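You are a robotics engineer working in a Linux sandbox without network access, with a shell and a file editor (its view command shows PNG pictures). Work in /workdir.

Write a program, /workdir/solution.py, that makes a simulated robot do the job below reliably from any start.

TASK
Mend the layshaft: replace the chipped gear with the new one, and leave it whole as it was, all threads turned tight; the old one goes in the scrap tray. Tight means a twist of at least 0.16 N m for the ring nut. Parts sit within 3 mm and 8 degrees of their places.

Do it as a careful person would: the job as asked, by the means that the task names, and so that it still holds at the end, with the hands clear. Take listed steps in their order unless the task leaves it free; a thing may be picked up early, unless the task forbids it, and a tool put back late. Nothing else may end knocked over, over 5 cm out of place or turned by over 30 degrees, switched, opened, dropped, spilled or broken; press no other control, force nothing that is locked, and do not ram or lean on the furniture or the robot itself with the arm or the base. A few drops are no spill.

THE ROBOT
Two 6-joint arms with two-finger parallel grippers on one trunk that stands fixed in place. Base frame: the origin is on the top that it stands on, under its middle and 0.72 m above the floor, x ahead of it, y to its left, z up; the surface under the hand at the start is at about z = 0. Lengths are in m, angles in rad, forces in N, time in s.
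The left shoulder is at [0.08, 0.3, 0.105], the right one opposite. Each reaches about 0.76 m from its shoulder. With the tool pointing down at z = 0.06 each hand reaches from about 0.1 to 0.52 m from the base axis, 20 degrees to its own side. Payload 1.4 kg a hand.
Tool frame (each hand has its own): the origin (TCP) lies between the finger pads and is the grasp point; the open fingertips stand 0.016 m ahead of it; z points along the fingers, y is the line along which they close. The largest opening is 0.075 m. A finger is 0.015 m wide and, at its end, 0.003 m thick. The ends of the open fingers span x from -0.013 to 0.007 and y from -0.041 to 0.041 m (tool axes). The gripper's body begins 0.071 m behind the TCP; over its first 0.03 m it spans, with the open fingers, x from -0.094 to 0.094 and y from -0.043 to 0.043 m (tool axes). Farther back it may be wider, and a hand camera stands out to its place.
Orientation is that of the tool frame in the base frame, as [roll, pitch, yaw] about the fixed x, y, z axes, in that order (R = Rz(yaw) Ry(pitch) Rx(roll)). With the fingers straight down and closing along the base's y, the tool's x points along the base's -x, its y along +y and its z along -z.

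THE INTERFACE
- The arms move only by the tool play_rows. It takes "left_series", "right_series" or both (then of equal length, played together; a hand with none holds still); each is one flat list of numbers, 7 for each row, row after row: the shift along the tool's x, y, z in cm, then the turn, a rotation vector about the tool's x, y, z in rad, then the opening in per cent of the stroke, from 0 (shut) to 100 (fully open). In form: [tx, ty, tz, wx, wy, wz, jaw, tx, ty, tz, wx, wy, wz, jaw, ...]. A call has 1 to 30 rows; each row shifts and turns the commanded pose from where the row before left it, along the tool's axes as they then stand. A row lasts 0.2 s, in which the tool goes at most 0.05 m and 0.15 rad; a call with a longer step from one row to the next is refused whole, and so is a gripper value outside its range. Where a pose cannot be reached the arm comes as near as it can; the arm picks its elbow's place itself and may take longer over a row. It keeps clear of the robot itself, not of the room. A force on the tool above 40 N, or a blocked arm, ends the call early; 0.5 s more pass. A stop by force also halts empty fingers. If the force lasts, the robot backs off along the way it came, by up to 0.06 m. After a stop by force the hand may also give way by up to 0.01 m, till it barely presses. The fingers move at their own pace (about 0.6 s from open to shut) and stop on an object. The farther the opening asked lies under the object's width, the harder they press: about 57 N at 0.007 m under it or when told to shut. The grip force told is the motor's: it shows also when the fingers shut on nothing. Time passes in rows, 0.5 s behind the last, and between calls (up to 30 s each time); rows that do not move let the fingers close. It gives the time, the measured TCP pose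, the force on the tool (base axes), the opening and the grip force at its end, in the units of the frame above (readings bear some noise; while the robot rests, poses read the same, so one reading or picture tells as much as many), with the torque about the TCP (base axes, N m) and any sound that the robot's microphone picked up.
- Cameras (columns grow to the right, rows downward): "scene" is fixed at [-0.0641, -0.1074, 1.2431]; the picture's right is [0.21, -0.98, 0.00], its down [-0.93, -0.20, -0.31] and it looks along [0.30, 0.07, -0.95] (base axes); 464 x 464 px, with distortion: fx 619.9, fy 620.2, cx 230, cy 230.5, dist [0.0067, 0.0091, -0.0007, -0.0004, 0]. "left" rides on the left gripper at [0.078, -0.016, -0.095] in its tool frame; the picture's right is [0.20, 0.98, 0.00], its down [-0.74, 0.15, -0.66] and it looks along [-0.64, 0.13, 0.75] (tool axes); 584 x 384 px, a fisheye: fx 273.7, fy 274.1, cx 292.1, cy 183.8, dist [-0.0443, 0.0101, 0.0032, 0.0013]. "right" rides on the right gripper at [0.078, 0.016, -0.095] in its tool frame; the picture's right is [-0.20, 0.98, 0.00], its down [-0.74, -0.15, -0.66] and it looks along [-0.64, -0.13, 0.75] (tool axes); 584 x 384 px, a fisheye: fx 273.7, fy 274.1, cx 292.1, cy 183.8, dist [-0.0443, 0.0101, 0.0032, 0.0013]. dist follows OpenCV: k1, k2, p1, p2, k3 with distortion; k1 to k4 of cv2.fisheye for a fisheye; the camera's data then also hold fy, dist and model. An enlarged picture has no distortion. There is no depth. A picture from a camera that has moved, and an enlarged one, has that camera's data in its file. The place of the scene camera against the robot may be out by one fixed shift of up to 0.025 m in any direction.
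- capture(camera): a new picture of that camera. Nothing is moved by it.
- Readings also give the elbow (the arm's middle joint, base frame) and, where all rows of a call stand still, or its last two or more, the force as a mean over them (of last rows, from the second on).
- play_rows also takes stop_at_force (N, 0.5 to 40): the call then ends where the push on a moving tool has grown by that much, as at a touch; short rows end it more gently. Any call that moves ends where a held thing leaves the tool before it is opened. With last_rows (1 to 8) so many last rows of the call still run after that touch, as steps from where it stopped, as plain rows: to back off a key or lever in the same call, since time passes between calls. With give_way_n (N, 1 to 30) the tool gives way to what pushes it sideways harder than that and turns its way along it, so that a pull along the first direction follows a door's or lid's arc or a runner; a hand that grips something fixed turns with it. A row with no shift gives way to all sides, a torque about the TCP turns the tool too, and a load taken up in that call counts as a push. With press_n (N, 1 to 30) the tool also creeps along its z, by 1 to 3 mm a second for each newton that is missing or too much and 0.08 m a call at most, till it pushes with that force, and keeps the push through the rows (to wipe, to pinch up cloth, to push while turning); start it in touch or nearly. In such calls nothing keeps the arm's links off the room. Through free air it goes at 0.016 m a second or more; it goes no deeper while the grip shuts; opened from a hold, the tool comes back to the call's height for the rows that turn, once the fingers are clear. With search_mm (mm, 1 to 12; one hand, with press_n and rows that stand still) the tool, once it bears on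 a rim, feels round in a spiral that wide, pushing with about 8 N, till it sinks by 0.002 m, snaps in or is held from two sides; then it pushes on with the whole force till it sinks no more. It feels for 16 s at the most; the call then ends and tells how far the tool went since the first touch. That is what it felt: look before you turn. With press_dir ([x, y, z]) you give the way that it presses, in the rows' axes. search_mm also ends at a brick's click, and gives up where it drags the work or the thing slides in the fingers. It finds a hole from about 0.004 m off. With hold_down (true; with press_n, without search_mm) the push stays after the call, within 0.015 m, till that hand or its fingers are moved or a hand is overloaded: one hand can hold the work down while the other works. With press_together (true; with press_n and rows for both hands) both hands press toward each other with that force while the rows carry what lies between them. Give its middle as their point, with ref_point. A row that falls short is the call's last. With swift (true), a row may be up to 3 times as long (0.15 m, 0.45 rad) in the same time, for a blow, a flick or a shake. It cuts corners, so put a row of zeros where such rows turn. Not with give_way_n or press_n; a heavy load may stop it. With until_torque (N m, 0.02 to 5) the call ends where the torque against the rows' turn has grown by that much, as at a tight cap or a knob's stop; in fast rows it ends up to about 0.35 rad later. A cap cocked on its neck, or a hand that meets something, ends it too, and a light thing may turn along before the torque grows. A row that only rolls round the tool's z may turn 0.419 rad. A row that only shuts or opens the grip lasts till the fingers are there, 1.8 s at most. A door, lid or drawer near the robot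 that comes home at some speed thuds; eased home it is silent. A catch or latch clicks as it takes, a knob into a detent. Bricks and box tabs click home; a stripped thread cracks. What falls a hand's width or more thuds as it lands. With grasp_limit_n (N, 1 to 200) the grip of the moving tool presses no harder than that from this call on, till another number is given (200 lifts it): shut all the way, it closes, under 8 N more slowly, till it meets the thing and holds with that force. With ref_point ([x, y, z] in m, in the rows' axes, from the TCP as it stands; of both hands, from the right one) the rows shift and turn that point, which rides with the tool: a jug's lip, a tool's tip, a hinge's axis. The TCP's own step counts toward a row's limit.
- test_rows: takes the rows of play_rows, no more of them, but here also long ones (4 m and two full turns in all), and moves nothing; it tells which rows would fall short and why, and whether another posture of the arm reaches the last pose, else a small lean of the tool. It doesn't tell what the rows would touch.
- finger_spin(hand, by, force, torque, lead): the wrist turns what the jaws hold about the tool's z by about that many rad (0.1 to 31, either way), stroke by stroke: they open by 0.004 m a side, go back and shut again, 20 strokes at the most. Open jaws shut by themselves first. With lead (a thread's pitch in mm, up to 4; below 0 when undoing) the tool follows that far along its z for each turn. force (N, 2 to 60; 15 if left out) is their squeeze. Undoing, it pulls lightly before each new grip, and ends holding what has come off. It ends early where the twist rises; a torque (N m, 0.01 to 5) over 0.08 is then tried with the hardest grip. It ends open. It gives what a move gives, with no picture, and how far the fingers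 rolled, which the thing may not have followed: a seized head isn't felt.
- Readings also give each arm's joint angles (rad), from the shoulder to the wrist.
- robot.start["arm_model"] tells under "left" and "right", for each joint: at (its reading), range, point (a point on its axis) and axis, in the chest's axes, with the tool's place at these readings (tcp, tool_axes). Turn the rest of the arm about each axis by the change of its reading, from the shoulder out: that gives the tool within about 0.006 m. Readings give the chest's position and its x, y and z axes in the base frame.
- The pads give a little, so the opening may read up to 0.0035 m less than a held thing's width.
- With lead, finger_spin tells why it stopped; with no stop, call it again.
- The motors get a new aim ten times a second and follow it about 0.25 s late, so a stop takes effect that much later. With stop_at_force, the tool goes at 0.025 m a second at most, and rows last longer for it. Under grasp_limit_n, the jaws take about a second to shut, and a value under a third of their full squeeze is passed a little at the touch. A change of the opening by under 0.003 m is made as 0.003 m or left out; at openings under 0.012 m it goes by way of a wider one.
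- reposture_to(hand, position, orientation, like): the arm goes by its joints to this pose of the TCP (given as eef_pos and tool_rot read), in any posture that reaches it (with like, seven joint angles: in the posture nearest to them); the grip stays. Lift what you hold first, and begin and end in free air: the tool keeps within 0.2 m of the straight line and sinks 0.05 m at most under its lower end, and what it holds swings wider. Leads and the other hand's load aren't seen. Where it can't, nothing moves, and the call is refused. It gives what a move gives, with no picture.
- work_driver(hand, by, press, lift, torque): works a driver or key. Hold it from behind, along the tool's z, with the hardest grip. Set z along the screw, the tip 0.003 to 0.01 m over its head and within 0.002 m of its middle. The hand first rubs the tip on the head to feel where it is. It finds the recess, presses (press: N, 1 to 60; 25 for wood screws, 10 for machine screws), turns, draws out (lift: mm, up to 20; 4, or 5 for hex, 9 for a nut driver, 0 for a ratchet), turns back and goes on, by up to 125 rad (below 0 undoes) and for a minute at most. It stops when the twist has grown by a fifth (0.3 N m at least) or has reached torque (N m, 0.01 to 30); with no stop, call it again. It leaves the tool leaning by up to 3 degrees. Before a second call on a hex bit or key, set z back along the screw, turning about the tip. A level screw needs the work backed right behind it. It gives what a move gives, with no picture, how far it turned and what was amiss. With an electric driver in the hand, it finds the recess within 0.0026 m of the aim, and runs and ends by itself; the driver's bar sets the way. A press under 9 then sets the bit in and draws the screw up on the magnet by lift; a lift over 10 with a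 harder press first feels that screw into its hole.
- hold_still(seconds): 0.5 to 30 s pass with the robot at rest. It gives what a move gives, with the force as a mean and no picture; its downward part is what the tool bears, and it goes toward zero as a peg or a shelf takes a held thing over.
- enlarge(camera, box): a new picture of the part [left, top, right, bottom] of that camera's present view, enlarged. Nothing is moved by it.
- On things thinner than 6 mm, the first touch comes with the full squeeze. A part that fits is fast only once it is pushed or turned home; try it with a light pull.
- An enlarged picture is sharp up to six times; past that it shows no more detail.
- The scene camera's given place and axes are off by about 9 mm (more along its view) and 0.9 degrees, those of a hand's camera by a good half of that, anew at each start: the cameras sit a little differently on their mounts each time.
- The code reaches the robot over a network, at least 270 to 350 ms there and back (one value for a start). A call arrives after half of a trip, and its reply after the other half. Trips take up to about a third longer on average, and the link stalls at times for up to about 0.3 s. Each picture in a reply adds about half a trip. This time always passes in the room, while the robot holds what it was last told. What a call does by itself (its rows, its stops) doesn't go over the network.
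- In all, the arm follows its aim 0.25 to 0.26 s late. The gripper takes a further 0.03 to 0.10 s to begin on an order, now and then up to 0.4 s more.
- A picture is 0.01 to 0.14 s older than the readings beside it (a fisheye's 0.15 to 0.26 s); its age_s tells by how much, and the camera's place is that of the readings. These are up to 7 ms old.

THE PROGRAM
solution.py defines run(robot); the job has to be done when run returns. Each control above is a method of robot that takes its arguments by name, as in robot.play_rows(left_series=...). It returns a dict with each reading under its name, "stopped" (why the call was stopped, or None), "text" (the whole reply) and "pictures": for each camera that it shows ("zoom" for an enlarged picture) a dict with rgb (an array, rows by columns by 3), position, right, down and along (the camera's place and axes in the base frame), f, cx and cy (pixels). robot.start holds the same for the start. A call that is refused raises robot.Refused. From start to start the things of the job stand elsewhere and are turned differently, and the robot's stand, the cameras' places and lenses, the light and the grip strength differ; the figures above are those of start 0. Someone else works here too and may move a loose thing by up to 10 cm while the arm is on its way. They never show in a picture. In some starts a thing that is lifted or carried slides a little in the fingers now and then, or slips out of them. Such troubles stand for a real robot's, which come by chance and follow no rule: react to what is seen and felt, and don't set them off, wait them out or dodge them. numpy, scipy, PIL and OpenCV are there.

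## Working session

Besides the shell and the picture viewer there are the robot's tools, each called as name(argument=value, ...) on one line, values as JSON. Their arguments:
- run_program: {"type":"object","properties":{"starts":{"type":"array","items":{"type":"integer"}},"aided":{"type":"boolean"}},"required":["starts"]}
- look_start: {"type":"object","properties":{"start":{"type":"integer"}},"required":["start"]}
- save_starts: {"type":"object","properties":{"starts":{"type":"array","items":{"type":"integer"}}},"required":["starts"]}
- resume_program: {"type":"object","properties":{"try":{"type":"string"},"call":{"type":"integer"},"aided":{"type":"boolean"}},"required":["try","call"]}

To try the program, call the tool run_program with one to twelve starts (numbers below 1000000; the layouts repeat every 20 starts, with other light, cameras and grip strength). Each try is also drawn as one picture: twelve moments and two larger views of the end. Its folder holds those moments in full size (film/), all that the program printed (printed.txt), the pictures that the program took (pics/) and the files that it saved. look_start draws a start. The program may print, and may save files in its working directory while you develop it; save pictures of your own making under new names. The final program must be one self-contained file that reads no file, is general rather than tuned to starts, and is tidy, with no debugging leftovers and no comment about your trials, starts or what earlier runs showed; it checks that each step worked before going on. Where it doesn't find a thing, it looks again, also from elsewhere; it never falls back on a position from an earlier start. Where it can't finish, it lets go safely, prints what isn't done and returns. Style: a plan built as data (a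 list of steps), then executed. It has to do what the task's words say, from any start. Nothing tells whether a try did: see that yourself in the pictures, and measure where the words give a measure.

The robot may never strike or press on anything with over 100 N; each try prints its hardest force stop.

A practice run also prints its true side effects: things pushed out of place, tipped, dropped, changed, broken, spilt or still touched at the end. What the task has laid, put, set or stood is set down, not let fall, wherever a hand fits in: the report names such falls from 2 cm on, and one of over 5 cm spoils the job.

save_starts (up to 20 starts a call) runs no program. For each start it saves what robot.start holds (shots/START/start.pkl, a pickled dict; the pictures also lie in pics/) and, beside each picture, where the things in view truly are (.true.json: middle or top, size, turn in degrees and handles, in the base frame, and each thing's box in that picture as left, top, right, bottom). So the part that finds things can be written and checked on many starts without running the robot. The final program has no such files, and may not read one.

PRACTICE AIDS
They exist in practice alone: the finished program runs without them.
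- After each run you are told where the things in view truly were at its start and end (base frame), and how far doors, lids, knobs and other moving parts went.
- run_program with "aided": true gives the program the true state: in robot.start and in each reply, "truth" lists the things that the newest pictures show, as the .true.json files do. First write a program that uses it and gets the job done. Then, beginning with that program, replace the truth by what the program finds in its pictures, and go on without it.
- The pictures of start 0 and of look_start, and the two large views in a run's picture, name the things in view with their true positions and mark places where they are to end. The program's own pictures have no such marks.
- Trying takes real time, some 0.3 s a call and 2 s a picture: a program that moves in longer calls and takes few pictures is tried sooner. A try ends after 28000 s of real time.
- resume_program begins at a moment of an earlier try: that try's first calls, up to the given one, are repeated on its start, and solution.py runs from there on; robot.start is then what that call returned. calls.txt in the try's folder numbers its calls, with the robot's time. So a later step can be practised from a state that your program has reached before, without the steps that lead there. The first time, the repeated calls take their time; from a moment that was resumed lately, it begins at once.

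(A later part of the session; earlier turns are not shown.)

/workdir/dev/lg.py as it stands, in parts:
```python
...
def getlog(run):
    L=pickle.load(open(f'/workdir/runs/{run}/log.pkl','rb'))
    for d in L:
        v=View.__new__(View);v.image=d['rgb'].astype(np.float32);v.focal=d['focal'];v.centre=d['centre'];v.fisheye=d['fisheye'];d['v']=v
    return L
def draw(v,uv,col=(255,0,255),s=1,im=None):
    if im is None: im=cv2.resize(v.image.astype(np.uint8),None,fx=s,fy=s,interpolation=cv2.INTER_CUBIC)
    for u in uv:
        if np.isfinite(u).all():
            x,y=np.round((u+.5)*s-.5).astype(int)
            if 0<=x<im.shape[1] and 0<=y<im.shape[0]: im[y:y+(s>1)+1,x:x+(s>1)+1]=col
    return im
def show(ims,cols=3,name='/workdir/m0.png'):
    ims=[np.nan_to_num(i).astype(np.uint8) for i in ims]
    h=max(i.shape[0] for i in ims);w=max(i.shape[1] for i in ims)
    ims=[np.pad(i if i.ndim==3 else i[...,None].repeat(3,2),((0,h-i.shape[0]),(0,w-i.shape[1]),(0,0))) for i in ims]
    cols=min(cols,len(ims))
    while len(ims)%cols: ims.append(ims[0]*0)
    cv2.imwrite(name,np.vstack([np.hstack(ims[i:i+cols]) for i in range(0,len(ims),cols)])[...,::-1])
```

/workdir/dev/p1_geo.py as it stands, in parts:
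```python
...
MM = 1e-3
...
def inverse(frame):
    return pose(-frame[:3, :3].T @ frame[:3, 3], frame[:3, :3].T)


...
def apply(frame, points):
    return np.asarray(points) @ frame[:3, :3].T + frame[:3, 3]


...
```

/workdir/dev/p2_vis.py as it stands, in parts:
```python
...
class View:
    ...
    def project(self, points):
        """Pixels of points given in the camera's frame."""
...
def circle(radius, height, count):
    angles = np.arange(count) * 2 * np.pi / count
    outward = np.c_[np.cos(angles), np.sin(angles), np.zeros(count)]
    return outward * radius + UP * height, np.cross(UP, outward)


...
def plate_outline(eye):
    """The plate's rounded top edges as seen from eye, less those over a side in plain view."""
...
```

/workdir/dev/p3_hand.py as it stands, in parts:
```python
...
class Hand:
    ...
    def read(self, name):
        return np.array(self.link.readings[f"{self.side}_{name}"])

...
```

run_program(starts=[1,4,5,6,9,11,12,13,15,16,17,19], aided=true)

```text
start 1: the program ran to its end; ended at 51 s after 38 calls; force stops 0; side effects: none; picture: runs/016_start1/film.png
truly, at the start (base frame, m): large gear middle [0.32, -0.05, 0.052], turned -90.0 degrees; new gear middle [0.413, -0.199, 0.018], turned 161.0 degrees; small gear middle [0.32, -0.05, 0.096], turned -90.0 degrees; bronze spacer middle [0.32, -0.05, 0.063], turned -90.0 degrees; shaft bearing middle [0.32, -0.05, 0.108], turned -90.0 degrees; ring nut middle [0.32, -0.05, 0.119], turned -90.0 degrees; chipped gear middle [0.32, -0.05, 0.074], turned -90.0 degrees; scrap tray top [0.249, -0.203, 0.016], turned -88.0 degrees; scrap tray middle [0.249, -0.203, 0.026], turned -88.0 degrees; leaflet middle [0.601, -0.133, 0.133], turned -91.0 degrees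; splined shaft middle [0.32, -0.05, 0.069], turned -90.0 degrees; gearbox board middle [0.325, -0.05, 0.01], turned -90.0 degrees; mudguard middle [0.503, -0.698, 0.069], turned -90.0 degrees
truly, at the end (base frame, m): large gear middle [0.32, -0.05, 0.052], turned -90.0 degrees; new gear middle [0.413, -0.199, 0.018], turned 161.0 degrees; small gear middle [0.32, -0.05, 0.096], turned -90.0 degrees; bronze spacer middle [0.32, -0.05, 0.063], turned -90.0 degrees; bronze spacer middle [0.32, -0.05, 0.085], turned -90.0 degrees; shaft bearing middle [0.32, -0.05, 0.108], turned -90.0 degrees; ring nut middle [0.32, -0.05, 0.119], turned -90.0 degrees; chipped gear middle [0.32, -0.05, 0.074], turned -90.0 degrees; scrap tray top [0.249, -0.203, 0.016], turned -88.0 degrees; scrap tray middle [0.249, -0.203, 0.026], turned -88.0 degrees; leaflet middle [0.601, -0.133, 0.133], turned -91.0 degrees; splined shaft middle [0.32, -0.05, 0.069], turned -90.0 degrees; gearbox board middle [0.325, -0.05, 0.01], turned -90.0 degrees; mudguard middle [0.503, -0.698, 0.069], turned -90.0 degrees
calls 38 pics 18 cpu 3

start 4: the program ran to its end; ended at 52 s after 38 calls; force stops 0; side effects: none; picture: runs/016_start4/film.png
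truly, at the start (base frame, m): large gear middle [0.32, 0.05, 0.052], turned -90.0 degrees; new gear middle [0.372, -0.099, 0.018], turned -61.0 degrees; small gear middle [0.32, 0.05, 0.096], turned -90.0 degrees; bronze spacer middle [0.32, 0.05, 0.063], turned -90.0 degrees; shaft bearing middle [0.32, 0.05, 0.108], turned -90.0 degrees; ring nut middle [0.32, 0.05, 0.119], turned -90.0 degrees; chipped gear middle [0.32, 0.05, 0.074], turned -90.0 degrees; scrap tray top [0.34, -0.24, 0.016], turned -90.0 degrees; scrap tray middle [0.34, -0.24, 0.026], turned -90.0 degrees; gearbox board middle [0.325, 0.05, 0.01], turned -90.0 degrees; splined shaft middle [0.32, 0.05, 0.069], turned -90.0 degrees; mudguard middle [0.503, -0.598, 0.069], turned -90.0 degrees; leaflet middle [0.584, 0.012, 0.133], turned -90.0 degrees; old engine middle [0.336, -0.706, 0.132], turned -90.0 degrees
truly, at the end (base frame, m): large gear middle [0.32, 0.05, 0.052], turned -90.0 degrees; new gear middle [0.372, -0.099, 0.018], turned -61.0 degrees; small gear middle [0.32, 0.05, 0.096], turned -90.0 degrees; bronze spacer middle [0.32, 0.05, 0.085], turned -90.0 degrees; shaft bearing middle [0.32, 0.05, 0.108], turned -90.0 degrees; ring nut middle [0.32, 0.05, 0.119], turned -90.0 degrees; chipped gear middle [0.32, 0.05, 0.074], turned -90.0 degrees; scrap tray top [0.34, -0.24, 0.016], turned -90.0 degrees; scrap tray middle [0.34, -0.24, 0.026], turned -90.0 degrees; gearbox board middle [0.325, 0.05, 0.01], turned -90.0 degrees; splined shaft middle [0.32, 0.05, 0.069], turned -90.0 degrees; mudguard middle [0.503, -0.598, 0.069], turned -90.0 degrees; leaflet middle [0.584, 0.012, 0.133], turned -90.0 degrees; old engine middle [0.336, -0.706, 0.132], turned -90.0 degrees
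calls 38 pics 18 cpu 3

start 5: the program ran to its end; ended at 56 s after 38 calls; force stops 0; side effects: none; picture: runs/016_start5/film.png
truly, at the start (base frame, m): large gear middle [0.32, -0.05, 0.052], turned -90.0 degrees; new gear middle [0.435, -0.104, 0.018], turned 156.0 degrees; small gear middle [0.32, -0.05, 0.096], turned -90.0 degrees; bronze spacer middle [0.32, -0.05, 0.063], turned -90.0 degrees; shaft bearing middle [0.32, -0.05, 0.108], turned -90.0 degrees; ring nut middle [0.32, -0.05, 0.119], turned -90.0 degrees; chipped gear middle [0.32, -0.05, 0.074], turned -90.0 degrees; scrap tray top [0.34, -0.34, 0.016], turned -90.0 degrees; scrap tray middle [0.34, -0.34, 0.026], turned -90.0 degrees; leaflet middle [0.606, -0.112, 0.133], turned -89.0 degrees; splined shaft middle [0.32, -0.05, 0.069], turned -90.0 degrees; gearbox board middle [0.325, -0.05, 0.01], turned -90.0 degrees; mudguard middle [0.503, -0.698, 0.069], turned -90.0 degrees
truly, at the end (base frame, m): large gear middle [0.32, -0.05, 0.052], turned -90.0 degrees; new gear middle [0.435, -0.104, 0.018], turned 156.0 degrees; small gear middle [0.32, -0.05, 0.096], turned -90.0 degrees; bronze spacer middle [0.32, -0.05, 0.063], turned -90.0 degrees; bronze spacer middle [0.32, -0.05, 0.085], turned -90.0 degrees; shaft bearing middle [0.32, -0.05, 0.108], turned -90.0 degrees; ring nut middle [0.32, -0.05, 0.119], turned -90.0 degrees; chipped gear middle [0.32, -0.05, 0.074], turned -90.0 degrees; scrap tray top [0.34, -0.34, 0.016], turned -90.0 degrees; scrap tray middle [0.34, -0.34, 0.026], turned -90.0 degrees; leaflet middle [0.606, -0.112, 0.133], turned -89.0 degrees; splined shaft middle [0.32, -0.05, 0.069], turned -90.0 degrees; gearbox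 board middle [0.325, -0.05, 0.01], turned -90.0 degrees; mudguard middle [0.503, -0.698, 0.069], turned -90.0 degrees
calls 38 pics 18 cpu 3

start 6: the program ran to its end; ended at 56 s after 38 calls; force stops 0; side effects: none; picture: runs/016_start6/film.png
truly, at the start (base frame, m): large gear middle [0.32, 0.05, 0.052], turned -90.0 degrees; new gear middle [0.37, -0.125, 0.018], turned 139.0 degrees; small gear middle [0.32, 0.05, 0.096], turned -90.0 degrees; shaft bearing middle [0.32, 0.05, 0.108], turned -90.0 degrees; ring nut middle [0.32, 0.05, 0.119], turned -90.0 degrees; chipped gear middle [0.32, 0.05, 0.074], turned -90.0 degrees; scrap tray top [0.34, -0.24, 0.016], turned -90.0 degrees; scrap tray middle [0.34, -0.24, 0.026], turned -90.0 degrees; gearbox board middle [0.325, 0.05, 0.01], turned -90.0 degrees; splined shaft middle [0.32, 0.05, 0.069], turned -90.0 degrees; mudguard middle [0.503, -0.598, 0.069], turned -90.0 degrees; leaflet middle [0.597, -0.028, 0.133], turned -87.0 degrees; old engine middle [0.336, -0.706, 0.132], turned -90.0 degrees
truly, at the end (base frame, m): large gear middle [0.32, 0.05, 0.052], turned -90.0 degrees; new gear middle [0.37, -0.125, 0.018], turned 139.0 degrees; small gear middle [0.32, 0.05, 0.096], turned -90.0 degrees; bronze spacer middle [0.32, 0.05, 0.085], turned -90.0 degrees; shaft bearing middle [0.32, 0.05, 0.108], turned -90.0 degrees; ring nut middle [0.32, 0.05, 0.119], turned -90.0 degrees; chipped gear middle [0.32, 0.05, 0.074], turned -90.0 degrees; scrap tray top [0.34, -0.24, 0.016], turned -90.0 degrees; scrap tray middle [0.34, -0.24, 0.026], turned -90.0 degrees; gearbox board middle [0.325, 0.05, 0.01], turned -90.0 degrees; splined shaft middle [0.32,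 0.05, 0.069], turned -90.0 degrees; mudguard middle [0.503, -0.598, 0.069], turned -90.0 degrees; leaflet middle [0.597, -0.028, 0.133], turned -87.0 degrees; old engine middle [0.336, -0.706, 0.132], turned -90.0 degrees
calls 38 pics 18 cpu 3

start 9: the program ran to its end; ended at 52 s after 38 calls; force stops 0; side effects: none; picture: runs/016_start9/film.png
truly, at the start (base frame, m): large gear middle [0.32, 0.05, 0.052], turned -90.0 degrees; new gear middle [0.396, -0.124, 0.018], turned -29.0 degrees; small gear middle [0.32, 0.05, 0.096], turned -90.0 degrees; bronze spacer middle [0.32, 0.05, 0.063], turned -90.0 degrees; shaft bearing middle [0.32, 0.05, 0.108], turned -90.0 degrees; ring nut middle [0.32, 0.05, 0.119], turned -90.0 degrees; chipped gear middle [0.32, 0.05, 0.074], turned -90.0 degrees; scrap tray top [0.34, -0.24, 0.016], turned -90.0 degrees; scrap tray middle [0.34, -0.24, 0.026], turned -90.0 degrees; gearbox board middle [0.325, 0.05, 0.01], turned -90.0 degrees; splined shaft middle [0.32, 0.05, 0.069], turned -90.0 degrees; mudguard middle [0.503, -0.598, 0.069], turned -90.0 degrees; leaflet middle [0.601, 0.037, 0.133], turned -88.0 degrees; old engine middle [0.336, -0.706, 0.132], turned -90.0 degrees; polish pot middle [0.656, -0.645, 0.015], turned -90.0 degrees
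truly, at the end (base frame, m): large gear middle [0.32, 0.05, 0.052], turned -90.0 degrees; new gear middle [0.396, -0.124, 0.018], turned -29.0 degrees; small gear middle [0.32, 0.05, 0.096], turned -90.0 degrees; bronze spacer middle [0.32, 0.05, 0.085], turned -90.0 degrees; shaft bearing middle [0.32, 0.05, 0.108], turned -90.0 degrees; ring nut middle [0.32, 0.05, 0.119], turned -90.0 degrees; chipped gear middle [0.32, 0.05, 0.074], turned -90.0 degrees; scrap tray top [0.34, -0.24, 0.016], turned -90.0 degrees; scrap tray middle [0.34, -0.24, 0.026], turned -90.0 degrees; gearbox board middle [0.325, 0.05, 0.01], turned -90.0 degrees; splined shaft middle [0.32, 0.05, 0.069], turned -90.0 degrees; mudguard middle [0.503, -0.598, 0.069], turned -90.0 degrees; leaflet middle [0.601, 0.037, 0.133], turned -88.0 degrees; old engine middle [0.336, -0.706, 0.132], turned -90.0 degrees
calls 38 pics 18 cpu 3

start 11: the program ran to its end; ended at 55 s after 38 calls; force stops 0; side effects: none; picture: runs/016_start11/film.png
truly, at the start (base frame, m): large gear middle [0.32, 0.05, 0.052], turned -90.0 degrees; new gear middle [0.402, -0.072, 0.018], turned -86.0 degrees; small gear middle [0.32, 0.05, 0.096], turned -90.0 degrees; shaft bearing middle [0.32, 0.05, 0.108], turned -90.0 degrees; ring nut middle [0.32, 0.05, 0.119], turned -90.0 degrees; chipped gear middle [0.32, 0.05, 0.074], turned -90.0 degrees; scrap tray top [0.34, -0.24, 0.016], turned -90.0 degrees; scrap tray middle [0.34, -0.24, 0.026], turned -90.0 degrees; gearbox board middle [0.325, 0.05, 0.01], turned -90.0 degrees; splined shaft middle [0.32, 0.05, 0.069], turned -90.0 degrees; leaflet middle [0.59, 0.068, 0.133], turned -88.0 degrees; mudguard middle [0.503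, -0.598, 0.069], turned -90.0 degrees; old engine middle [0.336, -0.706, 0.132], turned -90.0 degrees; polish pot middle [0.656, -0.645, 0.015], turned -90.0 degrees
truly, at the end (base frame, m): large gear middle [0.32, 0.05, 0.052], turned -90.0 degrees; new gear middle [0.402, -0.072, 0.018], turned -86.0 degrees; small gear middle [0.32, 0.05, 0.096], turned -90.0 degrees; bronze spacer middle [0.32, 0.05, 0.085], turned -90.0 degrees; shaft bearing middle [0.32, 0.05, 0.108], turned -90.0 degrees; ring nut middle [0.32, 0.05, 0.119], turned -90.0 degrees; chipped gear middle [0.32, 0.05, 0.074], turned -90.0 degrees; scrap tray top [0.34, -0.24, 0.016], turned -90.0 degrees; scrap tray middle [0.34, -0.24, 0.026], turned -90.0 degrees; gearbox board middle [0.325, 0.05, 0.01], turned -90.0 degrees; splined shaft middle [0.32, 0.05, 0.069], turned -90.0 degrees; leaflet middle [0.59, 0.068, 0.133], turned -88.0 degrees; mudguard middle [0.503, -0.598, 0.069], turned -90.0 degrees; old engine middle [0.336, -0.706, 0.132], turned -90.0 degrees; polish pot middle [0.656, -0.645, 0.015], turned -90.0 degrees
calls 38 pics 18 cpu 2

start 12: the program ran to its end; ended at 54 s after 38 calls; force stops 0; side effects: none; picture: runs/016_start12/film.png
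truly, at the start (base frame, m): large gear middle [0.32, 0.05, 0.052], turned -90.0 degrees; new gear middle [0.391, -0.071, 0.018], turned 58.0 degrees; small gear middle [0.32, 0.05, 0.096], turned -90.0 degrees; bronze spacer middle [0.32, 0.05, 0.063], turned -90.0 degrees; bronze spacer middle [0.32, 0.05, 0.085], turned -90.0 degrees; shaft bearing middle [0.32, 0.05, 0.108], turned -90.0 degrees; ring nut middle [0.32, 0.05, 0.119], turned -90.0 degrees; chipped gear middle [0.32, 0.05, 0.074], turned -90.0 degrees; scrap tray top [0.34, -0.24, 0.016], turned -90.0 degrees; scrap tray middle [0.34, -0.24, 0.026], turned -90.0 degrees; leaflet middle [0.586, 0.122, 0.133], turned -90.0 degrees; gearbox board middle [0.325, 0.05, 0.01], turned -90.0 degrees; splined shaft middle [0.32, 0.05, 0.069], turned -90.0 degrees; mudguard middle [0.503, -0.598, 0.069], turned -90.0 degrees; old engine middle [0.336, -0.706, 0.132], turned -90.0 degrees
truly, at the end (base frame, m): large gear middle [0.32, 0.05, 0.052], turned -90.0 degrees; new gear middle [0.391, -0.071, 0.018], turned 58.0 degrees; small gear middle [0.32, 0.05, 0.096], turned -90.0 degrees; bronze spacer middle [0.32, 0.05, 0.063], turned -90.0 degrees; bronze spacer middle [0.32, 0.05, 0.085], turned -90.0 degrees; shaft bearing middle [0.32, 0.05, 0.108], turned -90.0 degrees; ring nut middle [0.32, 0.05, 0.119], turned -90.0 degrees; chipped gear middle [0.32, 0.05, 0.074], turned -90.0 degrees; scrap tray top [0.34, -0.24, 0.016], turned -90.0 degrees; scrap tray middle [0.34, -0.24, 0.026], turned -90.0 degrees; leaflet middle [0.586, 0.122, 0.133], turned -90.0 degrees; gearbox board middle [0.325, 0.05, 0.01], turned -90.0 degrees; splined shaft middle [0.32, 0.05, 0.069], turned -90.0 degrees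; mudguard middle [0.503, -0.598, 0.069], turned -90.0 degrees; old engine middle [0.336, -0.706, 0.132], turned -90.0 degrees
calls 38 pics 18 cpu 3

start 13: the program ran to its end; ended at 54 s after 38 calls; force stops 0; side effects: none; picture: runs/016_start13/film.png
truly, at the start (base frame, m): large gear middle [0.27, 0.05, 0.052], turned -90.0 degrees; new gear middle [0.361, -0.097, 0.018], turned -174.0 degrees; small gear middle [0.27, 0.05, 0.096], turned -90.0 degrees; bronze spacer middle [0.27, 0.05, 0.085], turned -90.0 degrees; shaft bearing middle [0.27, 0.05, 0.108], turned -90.0 degrees; ring nut middle [0.27, 0.05, 0.119], turned -90.0 degrees; chipped gear middle [0.27, 0.05, 0.074], turned -90.0 degrees; scrap tray top [0.29, -0.24, 0.016], turned -90.0 degrees; scrap tray middle [0.29, -0.24, 0.026], turned -90.0 degrees; leaflet middle [0.541, 0.041, 0.133], turned -89.0 degrees; gearbox board middle [0.275, 0.05, 0.01], turned -90.0 degrees; splined shaft middle [0.27, 0.05, 0.069], turned -90.0 degrees; mudguard middle [0.453, -0.598, 0.069], turned -90.0 degrees; polish pot middle [0.606, -0.645, 0.015], turned -90.0 degrees; old engine middle [0.286, -0.706, 0.132], turned -90.0 degrees
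truly, at the end (base frame, m): large gear middle [0.27, 0.05, 0.052], turned -90.0 degrees; new gear middle [0.361, -0.097, 0.018], turned -174.0 degrees; small gear middle [0.27, 0.05, 0.096], turned -90.0 degrees; bronze spacer middle [0.27, 0.05, 0.085], turned -90.0 degrees; shaft bearing middle [0.27, 0.05, 0.108], turned -90.0 degrees; ring nut middle [0.27, 0.05, 0.119], turned -90.0 degrees; chipped gear middle [0.27, 0.05, 0.074], turned -90.0 degrees; scrap tray top [0.29, -0.24, 0.016], turned -90.0 degrees; scrap tray middle [0.29, -0.24, 0.026], turned -90.0 degrees; leaflet middle [0.541, 0.041, 0.133], turned -89.0 degrees; gearbox board middle [0.275, 0.05, 0.01], turned -90.0 degrees; splined shaft middle [0.27, 0.05, 0.069], turned -90.0 degrees; mudguard middle [0.453, -0.598, 0.069], turned -90.0 degrees; polish pot middle [0.606, -0.645, 0.015], turned -90.0 degrees; old engine middle [0.286, -0.706, 0.132], turned -90.0 degrees
calls 38 pics 18 cpu 3

start 15: the program ran to its end; ended at 52 s after 38 calls; force stops 0; side effects: none; picture: runs/016_start15/film.png
truly, at the start (base frame, m): large gear middle [0.32, 0.0, 0.052], turned -90.0 degrees; new gear middle [0.424, -0.1, 0.018], turned 12.0 degrees; small gear middle [0.32, 0.0, 0.096], turned -90.0 degrees; shaft bearing middle [0.32, 0.0, 0.108], turned -90.0 degrees; ring nut middle [0.32, 0.0, 0.119], turned -90.0 degrees; chipped gear middle [0.32, 0.0, 0.074], turned -90.0 degrees; scrap tray top [0.386, -0.246, 0.016], turned -175.0 degrees; scrap tray middle [0.386, -0.246, 0.026], turned -175.0 degrees; gearbox board middle [0.325, 0.0, 0.01], turned -90.0 degrees; splined shaft middle [0.32, 0.0, 0.069], turned -90.0 degrees; leaflet middle [0.585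, -0.012, 0.133], turned -90.0 degrees; mudguard middle [0.503, -0.648, 0.069], turned -90.0 degrees
truly, at the end (base frame, m): large gear middle [0.32, 0.0, 0.052], turned -90.0 degrees; new gear middle [0.424, -0.1, 0.018], turned 12.0 degrees; small gear middle [0.32, 0.0, 0.096], turned -90.0 degrees; bronze spacer middle [0.32, 0.0, 0.085], turned -90.0 degrees; shaft bearing middle [0.32, 0.0, 0.108], turned -90.0 degrees; ring nut middle [0.32, 0.0, 0.119], turned -90.0 degrees; chipped gear middle [0.32, 0.0, 0.074], turned -90.0 degrees; scrap tray top [0.386, -0.246, 0.016], turned -175.0 degrees; scrap tray middle [0.386, -0.246, 0.026], turned -175.0 degrees; gearbox board middle [0.325, 0.0, 0.01], turned -90.0 degrees; splined shaft middle [0.32, 0.0, 0.069], turned -90.0 degrees; leaflet middle [0.585, -0.012, 0.133], turned -90.0 degrees; mudguard middle [0.503, -0.648, 0.069], turned -90.0 degrees
calls 38 pics 18 cpu 3

start 16: the program ran to its end; ended at 51 s after 38 calls; force stops 0; side effects: none; picture: runs/016_start16/film.png
truly, at the start (base frame, m): large gear middle [0.32, 0.05, 0.052], turned -90.0 degrees; new gear middle [0.41, -0.073, 0.018], turned 57.0 degrees; small gear middle [0.32, 0.05, 0.096], turned -90.0 degrees; shaft bearing middle [0.32, 0.05, 0.108], turned -90.0 degrees; ring nut middle [0.32, 0.05, 0.119], turned -90.0 degrees; chipped gear middle [0.32, 0.05, 0.074], turned -90.0 degrees; scrap tray top [0.34, -0.24, 0.016], turned -90.0 degrees; scrap tray middle [0.34, -0.24, 0.026], turned -90.0 degrees; gearbox board middle [0.325, 0.05, 0.01], turned -90.0 degrees; splined shaft middle [0.32, 0.05, 0.069], turned -90.0 degrees; leaflet middle [0.58, 0.05, 0.133], turned -90.0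 degrees; mudguard middle [0.503, -0.598, 0.069], turned -90.0 degrees; old engine middle [0.336, -0.706, 0.132], turned -90.0 degrees; polish pot middle [0.656, -0.645, 0.015], turned -90.0 degrees
truly, at the end (base frame, m): large gear middle [0.32, 0.05, 0.052], turned -90.0 degrees; new gear middle [0.41, -0.073, 0.018], turned 57.0 degrees; small gear middle [0.32, 0.05, 0.096], turned -90.0 degrees; bronze spacer middle [0.32, 0.05, 0.085], turned -90.0 degrees; shaft bearing middle [0.32, 0.05, 0.108], turned -90.0 degrees; ring nut middle [0.32, 0.05, 0.119], turned -90.0 degrees; chipped gear middle [0.32, 0.05, 0.074], turned -90.0 degrees; scrap tray top [0.34, -0.24, 0.016], turned -90.0 degrees; scrap tray middle [0.34, -0.24, 0.026], turned -90.0 degrees; gearbox board middle [0.325, 0.05, 0.01], turned -90.0 degrees; splined shaft middle [0.32, 0.05, 0.069], turned -90.0 degrees; leaflet middle [0.58, 0.05, 0.133], turned -90.0 degrees; mudguard middle [0.503, -0.598, 0.069], turned -90.0 degrees; old engine middle [0.336, -0.706, 0.132], turned -90.0 degrees; polish pot middle [0.656, -0.645, 0.015], turned -90.0 degrees
calls 38 pics 18 cpu 3

start 17: the program ran to its end; ended at 51 s after 38 calls; force stops 0; side effects: none; picture: runs/016_start17/film.png
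truly, at the start (base frame, m): large gear middle [0.32, 0.05, 0.052], turned -90.0 degrees; new gear middle [0.419, -0.1, 0.018], turned -116.0 degrees; small gear middle [0.32, 0.05, 0.096], turned -90.0 degrees; bronze spacer middle [0.32, 0.05, 0.063], turned -90.0 degrees; shaft bearing middle [0.32, 0.05, 0.108], turned -90.0 degrees; ring nut middle [0.32, 0.05, 0.119], turned -90.0 degrees; chipped gear middle [0.32, 0.05, 0.074], turned -90.0 degrees; scrap tray top [0.34, -0.24, 0.016], turned -90.0 degrees; scrap tray middle [0.34, -0.24, 0.026], turned -90.0 degrees; gearbox board middle [0.325, 0.05, 0.01], turned -90.0 degrees; splined shaft middle [0.32, 0.05, 0.069], turned -90.0 degrees; leaflet middle [0.601, 0.073, 0.133], turned -93.0 degrees; mudguard middle [0.503, -0.598, 0.069], turned -90.0 degrees; old engine middle [0.336, -0.706, 0.132], turned -90.0 degrees
truly, at the end (base frame, m): large gear middle [0.32, 0.05, 0.052], turned -90.0 degrees; new gear middle [0.419, -0.1, 0.018], turned -116.0 degrees; small gear middle [0.32, 0.05, 0.096], turned -90.0 degrees; bronze spacer middle [0.32, 0.05, 0.085], turned -90.0 degrees; shaft bearing middle [0.32, 0.05, 0.108], turned -90.0 degrees; ring nut middle [0.32, 0.05, 0.119], turned -90.0 degrees; chipped gear middle [0.32, 0.05, 0.074], turned -90.0 degrees; scrap tray top [0.34, -0.24, 0.016], turned -90.0 degrees; scrap tray middle [0.34, -0.24, 0.026], turned -90.0 degrees; gearbox board middle [0.325, 0.05, 0.01], turned -90.0 degrees; splined shaft middle [0.32, 0.05, 0.069], turned -90.0 degrees; leaflet middle [0.601, 0.073, 0.133], turned -93.0 degrees; mudguard middle [0.503, -0.598, 0.069], turned -90.0 degrees; old engine middle [0.336, -0.706, 0.132], turned -90.0 degrees
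calls 38 pics 18 cpu 3

start 19: the program ran to its end; ended at 74 s after 58 calls; force stops 0; side effects: none; picture: runs/016_start19/film.png
truly, at the start (base frame, m): large gear middle [0.32, 0.0, 0.052], turned -90.0 degrees; new gear middle [0.34, -0.157, 0.018], turned -105.0 degrees; small gear middle [0.32, 0.0, 0.096], turned -90.0 degrees; shaft bearing middle [0.32, 0.0, 0.108], turned -90.0 degrees; ring nut middle [0.32, 0.0, 0.119], turned -90.0 degrees; chipped gear middle [0.32, 0.0, 0.074], turned -90.0 degrees; scrap tray top [0.34, -0.29, 0.016], turned -90.0 degrees; scrap tray middle [0.34, -0.29, 0.026], turned -90.0 degrees; gearbox board middle [0.325, 0.0, 0.01], turned -90.0 degrees; splined shaft middle [0.32, 0.0, 0.069], turned -90.0 degrees; leaflet middle [0.603, 0.001, 0.133], turned -90.0 degrees; mudguard middle [0.503, -0.648, 0.069], turned -90.0 degrees
truly, at the end (base frame, m): large gear middle [0.32, 0.0, 0.052], turned -90.0 degrees; new gear middle [0.34, -0.157, 0.018], turned -105.0 degrees; small gear middle [0.32, 0.0, 0.096], turned -90.0 degrees; bronze spacer middle [0.32, 0.0, 0.085], turned -90.0 degrees; shaft bearing middle [0.32, 0.0, 0.108], turned -90.0 degrees; ring nut middle [0.32, 0.0, 0.119], turned -90.0 degrees; chipped gear middle [0.32, 0.0, 0.074], turned -90.0 degrees; scrap tray top [0.34, -0.29, 0.016], turned -90.0 degrees; scrap tray middle [0.34, -0.29, 0.026], turned -90.0 degrees; gearbox board middle [0.325, 0.0, 0.01], turned -90.0 degrees; splined shaft middle [0.32, 0.0, 0.069], turned -90.0 degrees; leaflet middle [0.603, 0.001, 0.133], turned -90.0 degrees; mudguard middle [0.503, -0.648, 0.069], turned -90.0 degrees
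36 survey left : the left arm's pictures and readings do not agree
calls 58 pics 26 cpu 3
```

```bash
cd /workdir; for s in 1 4 5 6 9 11 12 13 15 16 17 19; do echo "== $s"; grep -E "mount|calib|FAILED|TROUBLE" runs/016_start$s/debug.txt | cut -c1-170; done; echo; grep -E "plate" runs/016_start19/debug.txt | cut -c1-150
```

```text
== 1
    mount [ 3.24  8.69  3.66  0.33 -0.53  0.34] 0.92
    calib 0.66 [ 0.16  0.29  0.32  3.72  2.19 -1.31] [ 0.86 -0.77 -0.17] [-305.68   45.87    0.07]
    mount [ 3.99 -2.7   3.44 -0.28 -0.29 -0.39] 0.95
    calib 1.57 [ 0.97  0.54 -0.91 -1.36  3.09 -0.94] [-0.76  0.11 -0.01] [-329.56   48.34    0.04]
== 4
    mount [-4.33  0.73  1.61 -0.21 -0.55  0.41] 0.91
    calib 0.73 [-0.94 -1.63  2.69 -1.78  0.3  -4.1 ] [ 0.36 -0.79  0.1 ] [-326.64  -44.99   -0.15]
    mount [ 1.03 -3.29  7.75 -0.02 -0.21 -0.09] 0.97
    calib 0.79 [ 0.17 -1.69  2.42  0.02  0.3   1.09] [ 0.99  0.72 -0.11] [-313.08  -48.3    -0.1 ]
== 5
    mount [ 9.2   2.15 -0.1   1.22 -0.23 -0.13] 0.95
    calib 0.63 [0.19 0.19 0.3  2.2  0.56 3.05] [ 1.02  0.06 -0.2 ] [-310.08   50.88    0.04]
    mount [-2.67 -0.77 11.72  0.05  0.    0.07] 0.95
    calib 1.77 [-0.07  1.18 -2.33 -1.18 -1.31 -0.11] [-0.43  1.39  0.19] [-329.32   61.03   -0.08]
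== 6
    mount [ 0.6  -0.93 -3.63  0.06 -0.5   0.11] 0.95
    calib 0.93 [-0.87  0.88 -0.83  2.83 -1.36 -1.92] [ 0.2  -0.04 -0.06] [-315.24  -53.34   -0.01]
    mount [-3.75  3.1  -0.93  0.01 -0.3   0.02] 0.99
    calib 0.92 [ 0.6  -0.56  0.22 -2.94  1.45  1.7 ] [ 0.66  0.48 -0.09] [-331.49  -52.04   -0.1 ]
== 9
    mount [-5.42 -2.03  4.41  0.37 -0.44 -0.16] 0.89
    calib 0.60 [ 0.42 -0.    0.29 -1.79  1.01  0.67] [ 0.18 -0.15 -0.03] [-328.07  -49.63   -0.02]
    mount [ 6.79 -0.91 -2.08 -0.05 -0.39 -0.2 ] 0.99
    calib 1.63 [-0.32 -0.33  0.23 -1.49 -0.76 -1.07] [ 1.63 -1.71 -0.01] [-324.65  -54.29   -0.01]
== 11
    mount [ 0.95  3.23 -0.25 -0.16 -0.34  0.41] 0.96
    calib 0.66 [ 0.01 -0.02  0.6   0.91  0.84 -0.5 ] [ 0.26 -0.33 -0.1 ] [-316.64  -53.03    0.05]
    mount [-3.38  0.34  0.88 -0.02 -0.64  0.14] 0.97
    calib 0.72 [ 0.14 -0.67  1.86  3.37  1.17 -0.48] [ 0.76  0.1  -0.02] [-302.47  -49.16   -0.07]
== 12
    mount [-2.9   1.19  1.86  0.09  0.12  0.27] 0.96
    calib 0.81 [-0.05  0.26 -0.38 -1.55 -0.37 -1.08] [ 0.6  -0.32 -0.19] [-330.28  -50.      0.01]
    mount [-2.72  1.48  1.9  -0.35 -0.26  0.26] 0.93
    calib 0.91 [ 0.44 -0.21 -0.04 -1.26  0.8   0.61] [0.55 0.76 0.02] [-326.32  -50.27   -0.08]
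== 13
    mount [ 6.59  3.17 -4.18 -0.1  -0.29  0.21] 0.93
    calib 0.52 [ 0.03  0.12  0.67 -0.34  0.84  1.99] [ 1.29 -0.44 -0.26] [-270.84  -52.72   -0.03]
    mount [-7.06 -7.47  5.15 -0.84 -0.58  0.29] 0.92
    calib 0.84 [ 0.27 -0.52  0.37 -2.07  0.76  1.73] [0.38 0.94 0.03] [-278.71  -46.49   -0.1 ]
== 15
    mount [ 0.96  7.98 -3.31  0.49 -0.29  0.3 ] 0.92
    calib 1.36 [-0.9   0.41 -0.11  1.2   0.66 -1.57] [-0.4  -1.09  0.11] [-322.56   -6.77    0.07]
    mount [ 5.52 -0.97 -0.28 -0.52 -0.39  0.24] 0.92
    calib 1.41 [-0.19  0.29 -0.07 -2.54 -1.01 -0.96] [ 0.86  0.87 -0.17] [-331.66    0.7    -0.06]
== 16
    mount [-4.94  2.58  8.57 -0.19 -0.36 -0.01] 0.94
    calib 0.80 [-0.34  0.04 -0.09  0.23 -1.19  4.3 ] [ 0.15 -0.18  0.03] [-321.12  -55.94   -0.01]
    mount [-5.64  3.    2.77 -0.4  -0.19 -0.37] 0.97
    calib 0.67 [ 0.06 -0.47  0.88  0.01 -0.12  1.68] [ 0.73 -0.09  0.01] [-318.42  -54.72   -0.06]
== 17
    mount [-1.17  0.15  0.2   0.06 -0.73  0.11] 0.98
    calib 0.85 [-0.35  0.16  0.78  2.93  0.85 -1.12] [ 0.41 -0.15  0.05] [-310.19  -52.32    0.  ]
    mount [ 5.47 -3.32 -7.9  -0.46 -0.12  0.21] 0.98
    calib 0.73 [ 0.63 -0.04  0.11  1.83  1.93  0.39] [ 0.42  0.22 -0.03] [-312.63  -46.09   -0.02]
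== 19
    mount [-1.17 -0.89  1.74 -0.46 -0.24  0.29] 0.98
    calib 0.70 [-0.51  0.39 -0.13  2.05 -1.39 -1.97] [ 1.61 -0.65 -0.34] [-313.49   -9.63    0.07]
    mount [-2.66 -0.08  4.75 -0.38 -0.44  0.14] 0.94
    calib 2.88 [-0.16 -1.84  1.91 -3.96 -1.85  0.84] [-1.71 -0.87  1.33] [-328.88    4.81   -0.15]
TROUBLE 36 the left arm's pictures and readings do not agree
    mount [-2.64 -0.01  4.75 -0.37 -0.44  0.18] 0.93
    calib 1.88 [ 0.13  0.25 -1.04 -3.43 -0.91  1.07] [0.21 0.8  0.02] [-338.05    6.57   -0.03]

    #1 plate [21 23 30 42] [ 24.69 -17.71   0.89  -0.44   2.26   3.69]
    #2 plate [25 34 37 49] [-0.81  0.91 -0.11 -0.24  0.21 -0.16]
    #3 plate [22 33 42 50] [-2.55 -1.92  0.64 -0.11 -0.16  0.19]
    #4 plate [33 41 47 50] [ 1.26  0.5   0.08  0.26 -0.01 -0.04]
    #5 plate [27 32 48 58] [ 2.94  1.19 -1.05 -0.22  0.39 -0.13]
    #6 plate [ 0 29 52 56] [-0.73  1.95  0.24 -0.35 -0.35 -0.18]
    #7 plate [30 30 42 45] [-0.85 -2.09  0.84  0.46  0.41  0.22]
    #8 plate [30 30 41 46] [-0.03  0.7  -0.27 -0.03  0.19  0.04]
    #10 plate [26 32 35 37] [-19.1   29.5   -8.11  -4.63  -2.3   -0.04]
    #11 plate [10 22 27 44] [ 6.56  4.87  1.48 -0.79  1.76 -0.71]
    #12 plate [ 5 10 28 35] [ 0.51 -4.77  1.6   1.28  0.35  0.72]
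    #13 plate [15 18 25 47] [-3.62  3.46 -4.32 -1.28 -1.26 -0.33]
    #14 plate [22 26 31 34] [-5.29 -5.5   1.47  1.17 -0.32  0.42]
    #15 plate [ 0 24 43 45] [-5.85 -2.7   2.48  0.56 -0.94  0.16]
    #16 plate [26 28 33 37] [ 3.04  2.32 -2.06 -0.03 -0.08  0.31]
    #18 plate [27 35 36 37] [-24.21  29.72  -8.88  -4.71  -2.32   0.07]
    #19 plate [23 28 30 42] [-3.86 -4.08  1.74  1.06 -0.23  0.48]
    #20 plate [ 1 31 36 49] [ 0.56  2.34  1.74 -0.1   0.08 -0.13]
    #21 plate [12 13 42 47] [ 2.02  5.94 -3.66 -1.77 -0.07 -0.31]
    #22 plate [18 25 35 40] [ 0.48 -5.96  4.    1.33  0.77  0.09]
    #23 plate [ 0 24 44 45] [-6.78 -2.6   1.74  0.45 -0.89  0.07]
    #24 plate [27 30 34 36] [ 3.55  1.98 -2.24 -0.09 -0.22  0.26]
    #25 plate [28 29 33 36] [-0.42 -0.3  -0.12  0.07 -0.17  0.17]
```

```bash
cd /workdir; cat > dev/t12.py <<'E'
exec(open('/workdir/dev/lg.py').read())
L=getlog(sys.argv[1]);ims=[]
for k in map(int,sys.argv[2:]):
    d=L[k];v=d['v'];c=d.get('fit')
    if c is None: c=d['cam']
    p,t=plate_outline(c[:3,3])
    im=draw(v,v.project(apply(inverse(c),p)))
    im=draw(v,v.project(apply(inverse(c),circle(14*MM,124.2*MM,60)[0])),(0,255,255),im=im)
    ims.append(cv2.resize(im,(500,int(500*im.shape[0]/im.shape[1]))))
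show(ims,3)
E
python3 dev/t12.py 016_start19 11 12 13 14 15 16; grep -E "survey/hover|hover" runs/016_start19/debug.txt | tail -14 | cut -c1-200
```

```text
   23 survey/hover l p [ -1.96   3.24 169.32] yaw -47 ln 10 lag [ 1.91 -3.18  0.66 -0.23 -0.17  0.01] F [-4.1  4.9 -6.1] Mz -0.03 w 75.0 0.0  
   25 survey/hover l p [ -1.06  -0.45 160.43] yaw -47 ln 16 lag [ 1.06  0.43 -0.43  0.03  0.01  0.09] F [ 3.6 -4.2  3.1] Mz -0.03 w 75.0 0.2  
   27 survey/hover l p [  2.38  -2.09 154.95] yaw 3 ln 20 lag [-2.32  1.98  0.07  0.38  0.22  0.07] F [-3.2  6.4 -3.6] Mz -0.04 w 75.0 0.0  
   29 survey/hover l p [  0.81   1.79 143.5 ] yaw -22 ln 12 lag [-0.76 -1.65  0.5  -0.41  0.15 -0.39] F [-5.5  6.  -4.4] Mz 0.07 w 75.0 0.0  
   31 survey/hover l p [  0.63  -0.9  143.68] yaw -72 ln 14 lag [-0.58  0.95  0.31 -0.13  0.14 -0.22] F [ 3.3 -2.5  3.3] Mz 0.02 w 75.0 0.0  
   33 survey/hover l p [  0.33   0.58 154.14] yaw -97 ln 20 lag [-0.41 -0.58  0.87 -0.01 -0.28  0.09] F [-1.4  1.8 -2.6] Mz 0.05 w 75.0 0.0  
   35 survey/hover l p [ -1.22  -0.51 141.84] yaw -47 ln 13 lag [ 1.26  0.35 -1.81  0.55  0.22  0.35] F [ 2.6 -2.8  2.1] Mz 0.0 w 75.0 0.1  
   43 survey/hover l p [ -0.24  -0.06 172.8 ] yaw -48 ln 10 lag [ 0.15  0.01 -2.8   0.13 -0.3   0.35] F [-4.8  5.8 -5. ] Mz -0.06 w 75.0 0.0  
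   45 survey/hover l p [  0.03  -0.04 158.56] yaw -48 ln 16 lag [-0.11  0.08  1.41 -0.14 -0.3   0.09] F [-6.4  6.9 -4.4] Mz -0.06 w 75.0 0.0  
   47 survey/hover l p [ -0.48  -1.99 153.75] yaw 3 ln 20 lag [ 0.55  1.95  1.28  0.15  0.26 -0.02] F [-3.1  5.7 -2.8] Mz -0.08 w 75.0 0.2  
   49 survey/hover l p [ -0.     2.51 145.97] yaw -22 ln 14 lag [ 0.04 -2.45 -1.96 -0.13  0.1  -0.33] F [-4.1  3.6 -2.1] Mz 0.05 w 75.0 0.1  
   51 survey/hover l p [  0.27  -0.69 143.65] yaw -72 ln 16 lag [-0.19  0.76  0.34 -0.22  0.23 -0.21] F [-3.   2.3 -0.8] Mz 0.07 w 75.0 0.1  
   53 survey/hover l p [ -0.05  -0.94 154.36] yaw -98 ln 20 lag [-0.03  0.99  0.63 -0.15 -0.2   0.27] F [-4.6  2.9 -3.8] Mz 0.05 w 75.0 0.1  
   55 survey/hover l p [ -0.19  -1.24 139.84] yaw -48 ln 12 lag [ 0.14  1.03  0.19  0.71 -0.11  0.37] F [-2.6  3.8 -2.1] Mz -0.02 w 75.0 0.0  
```

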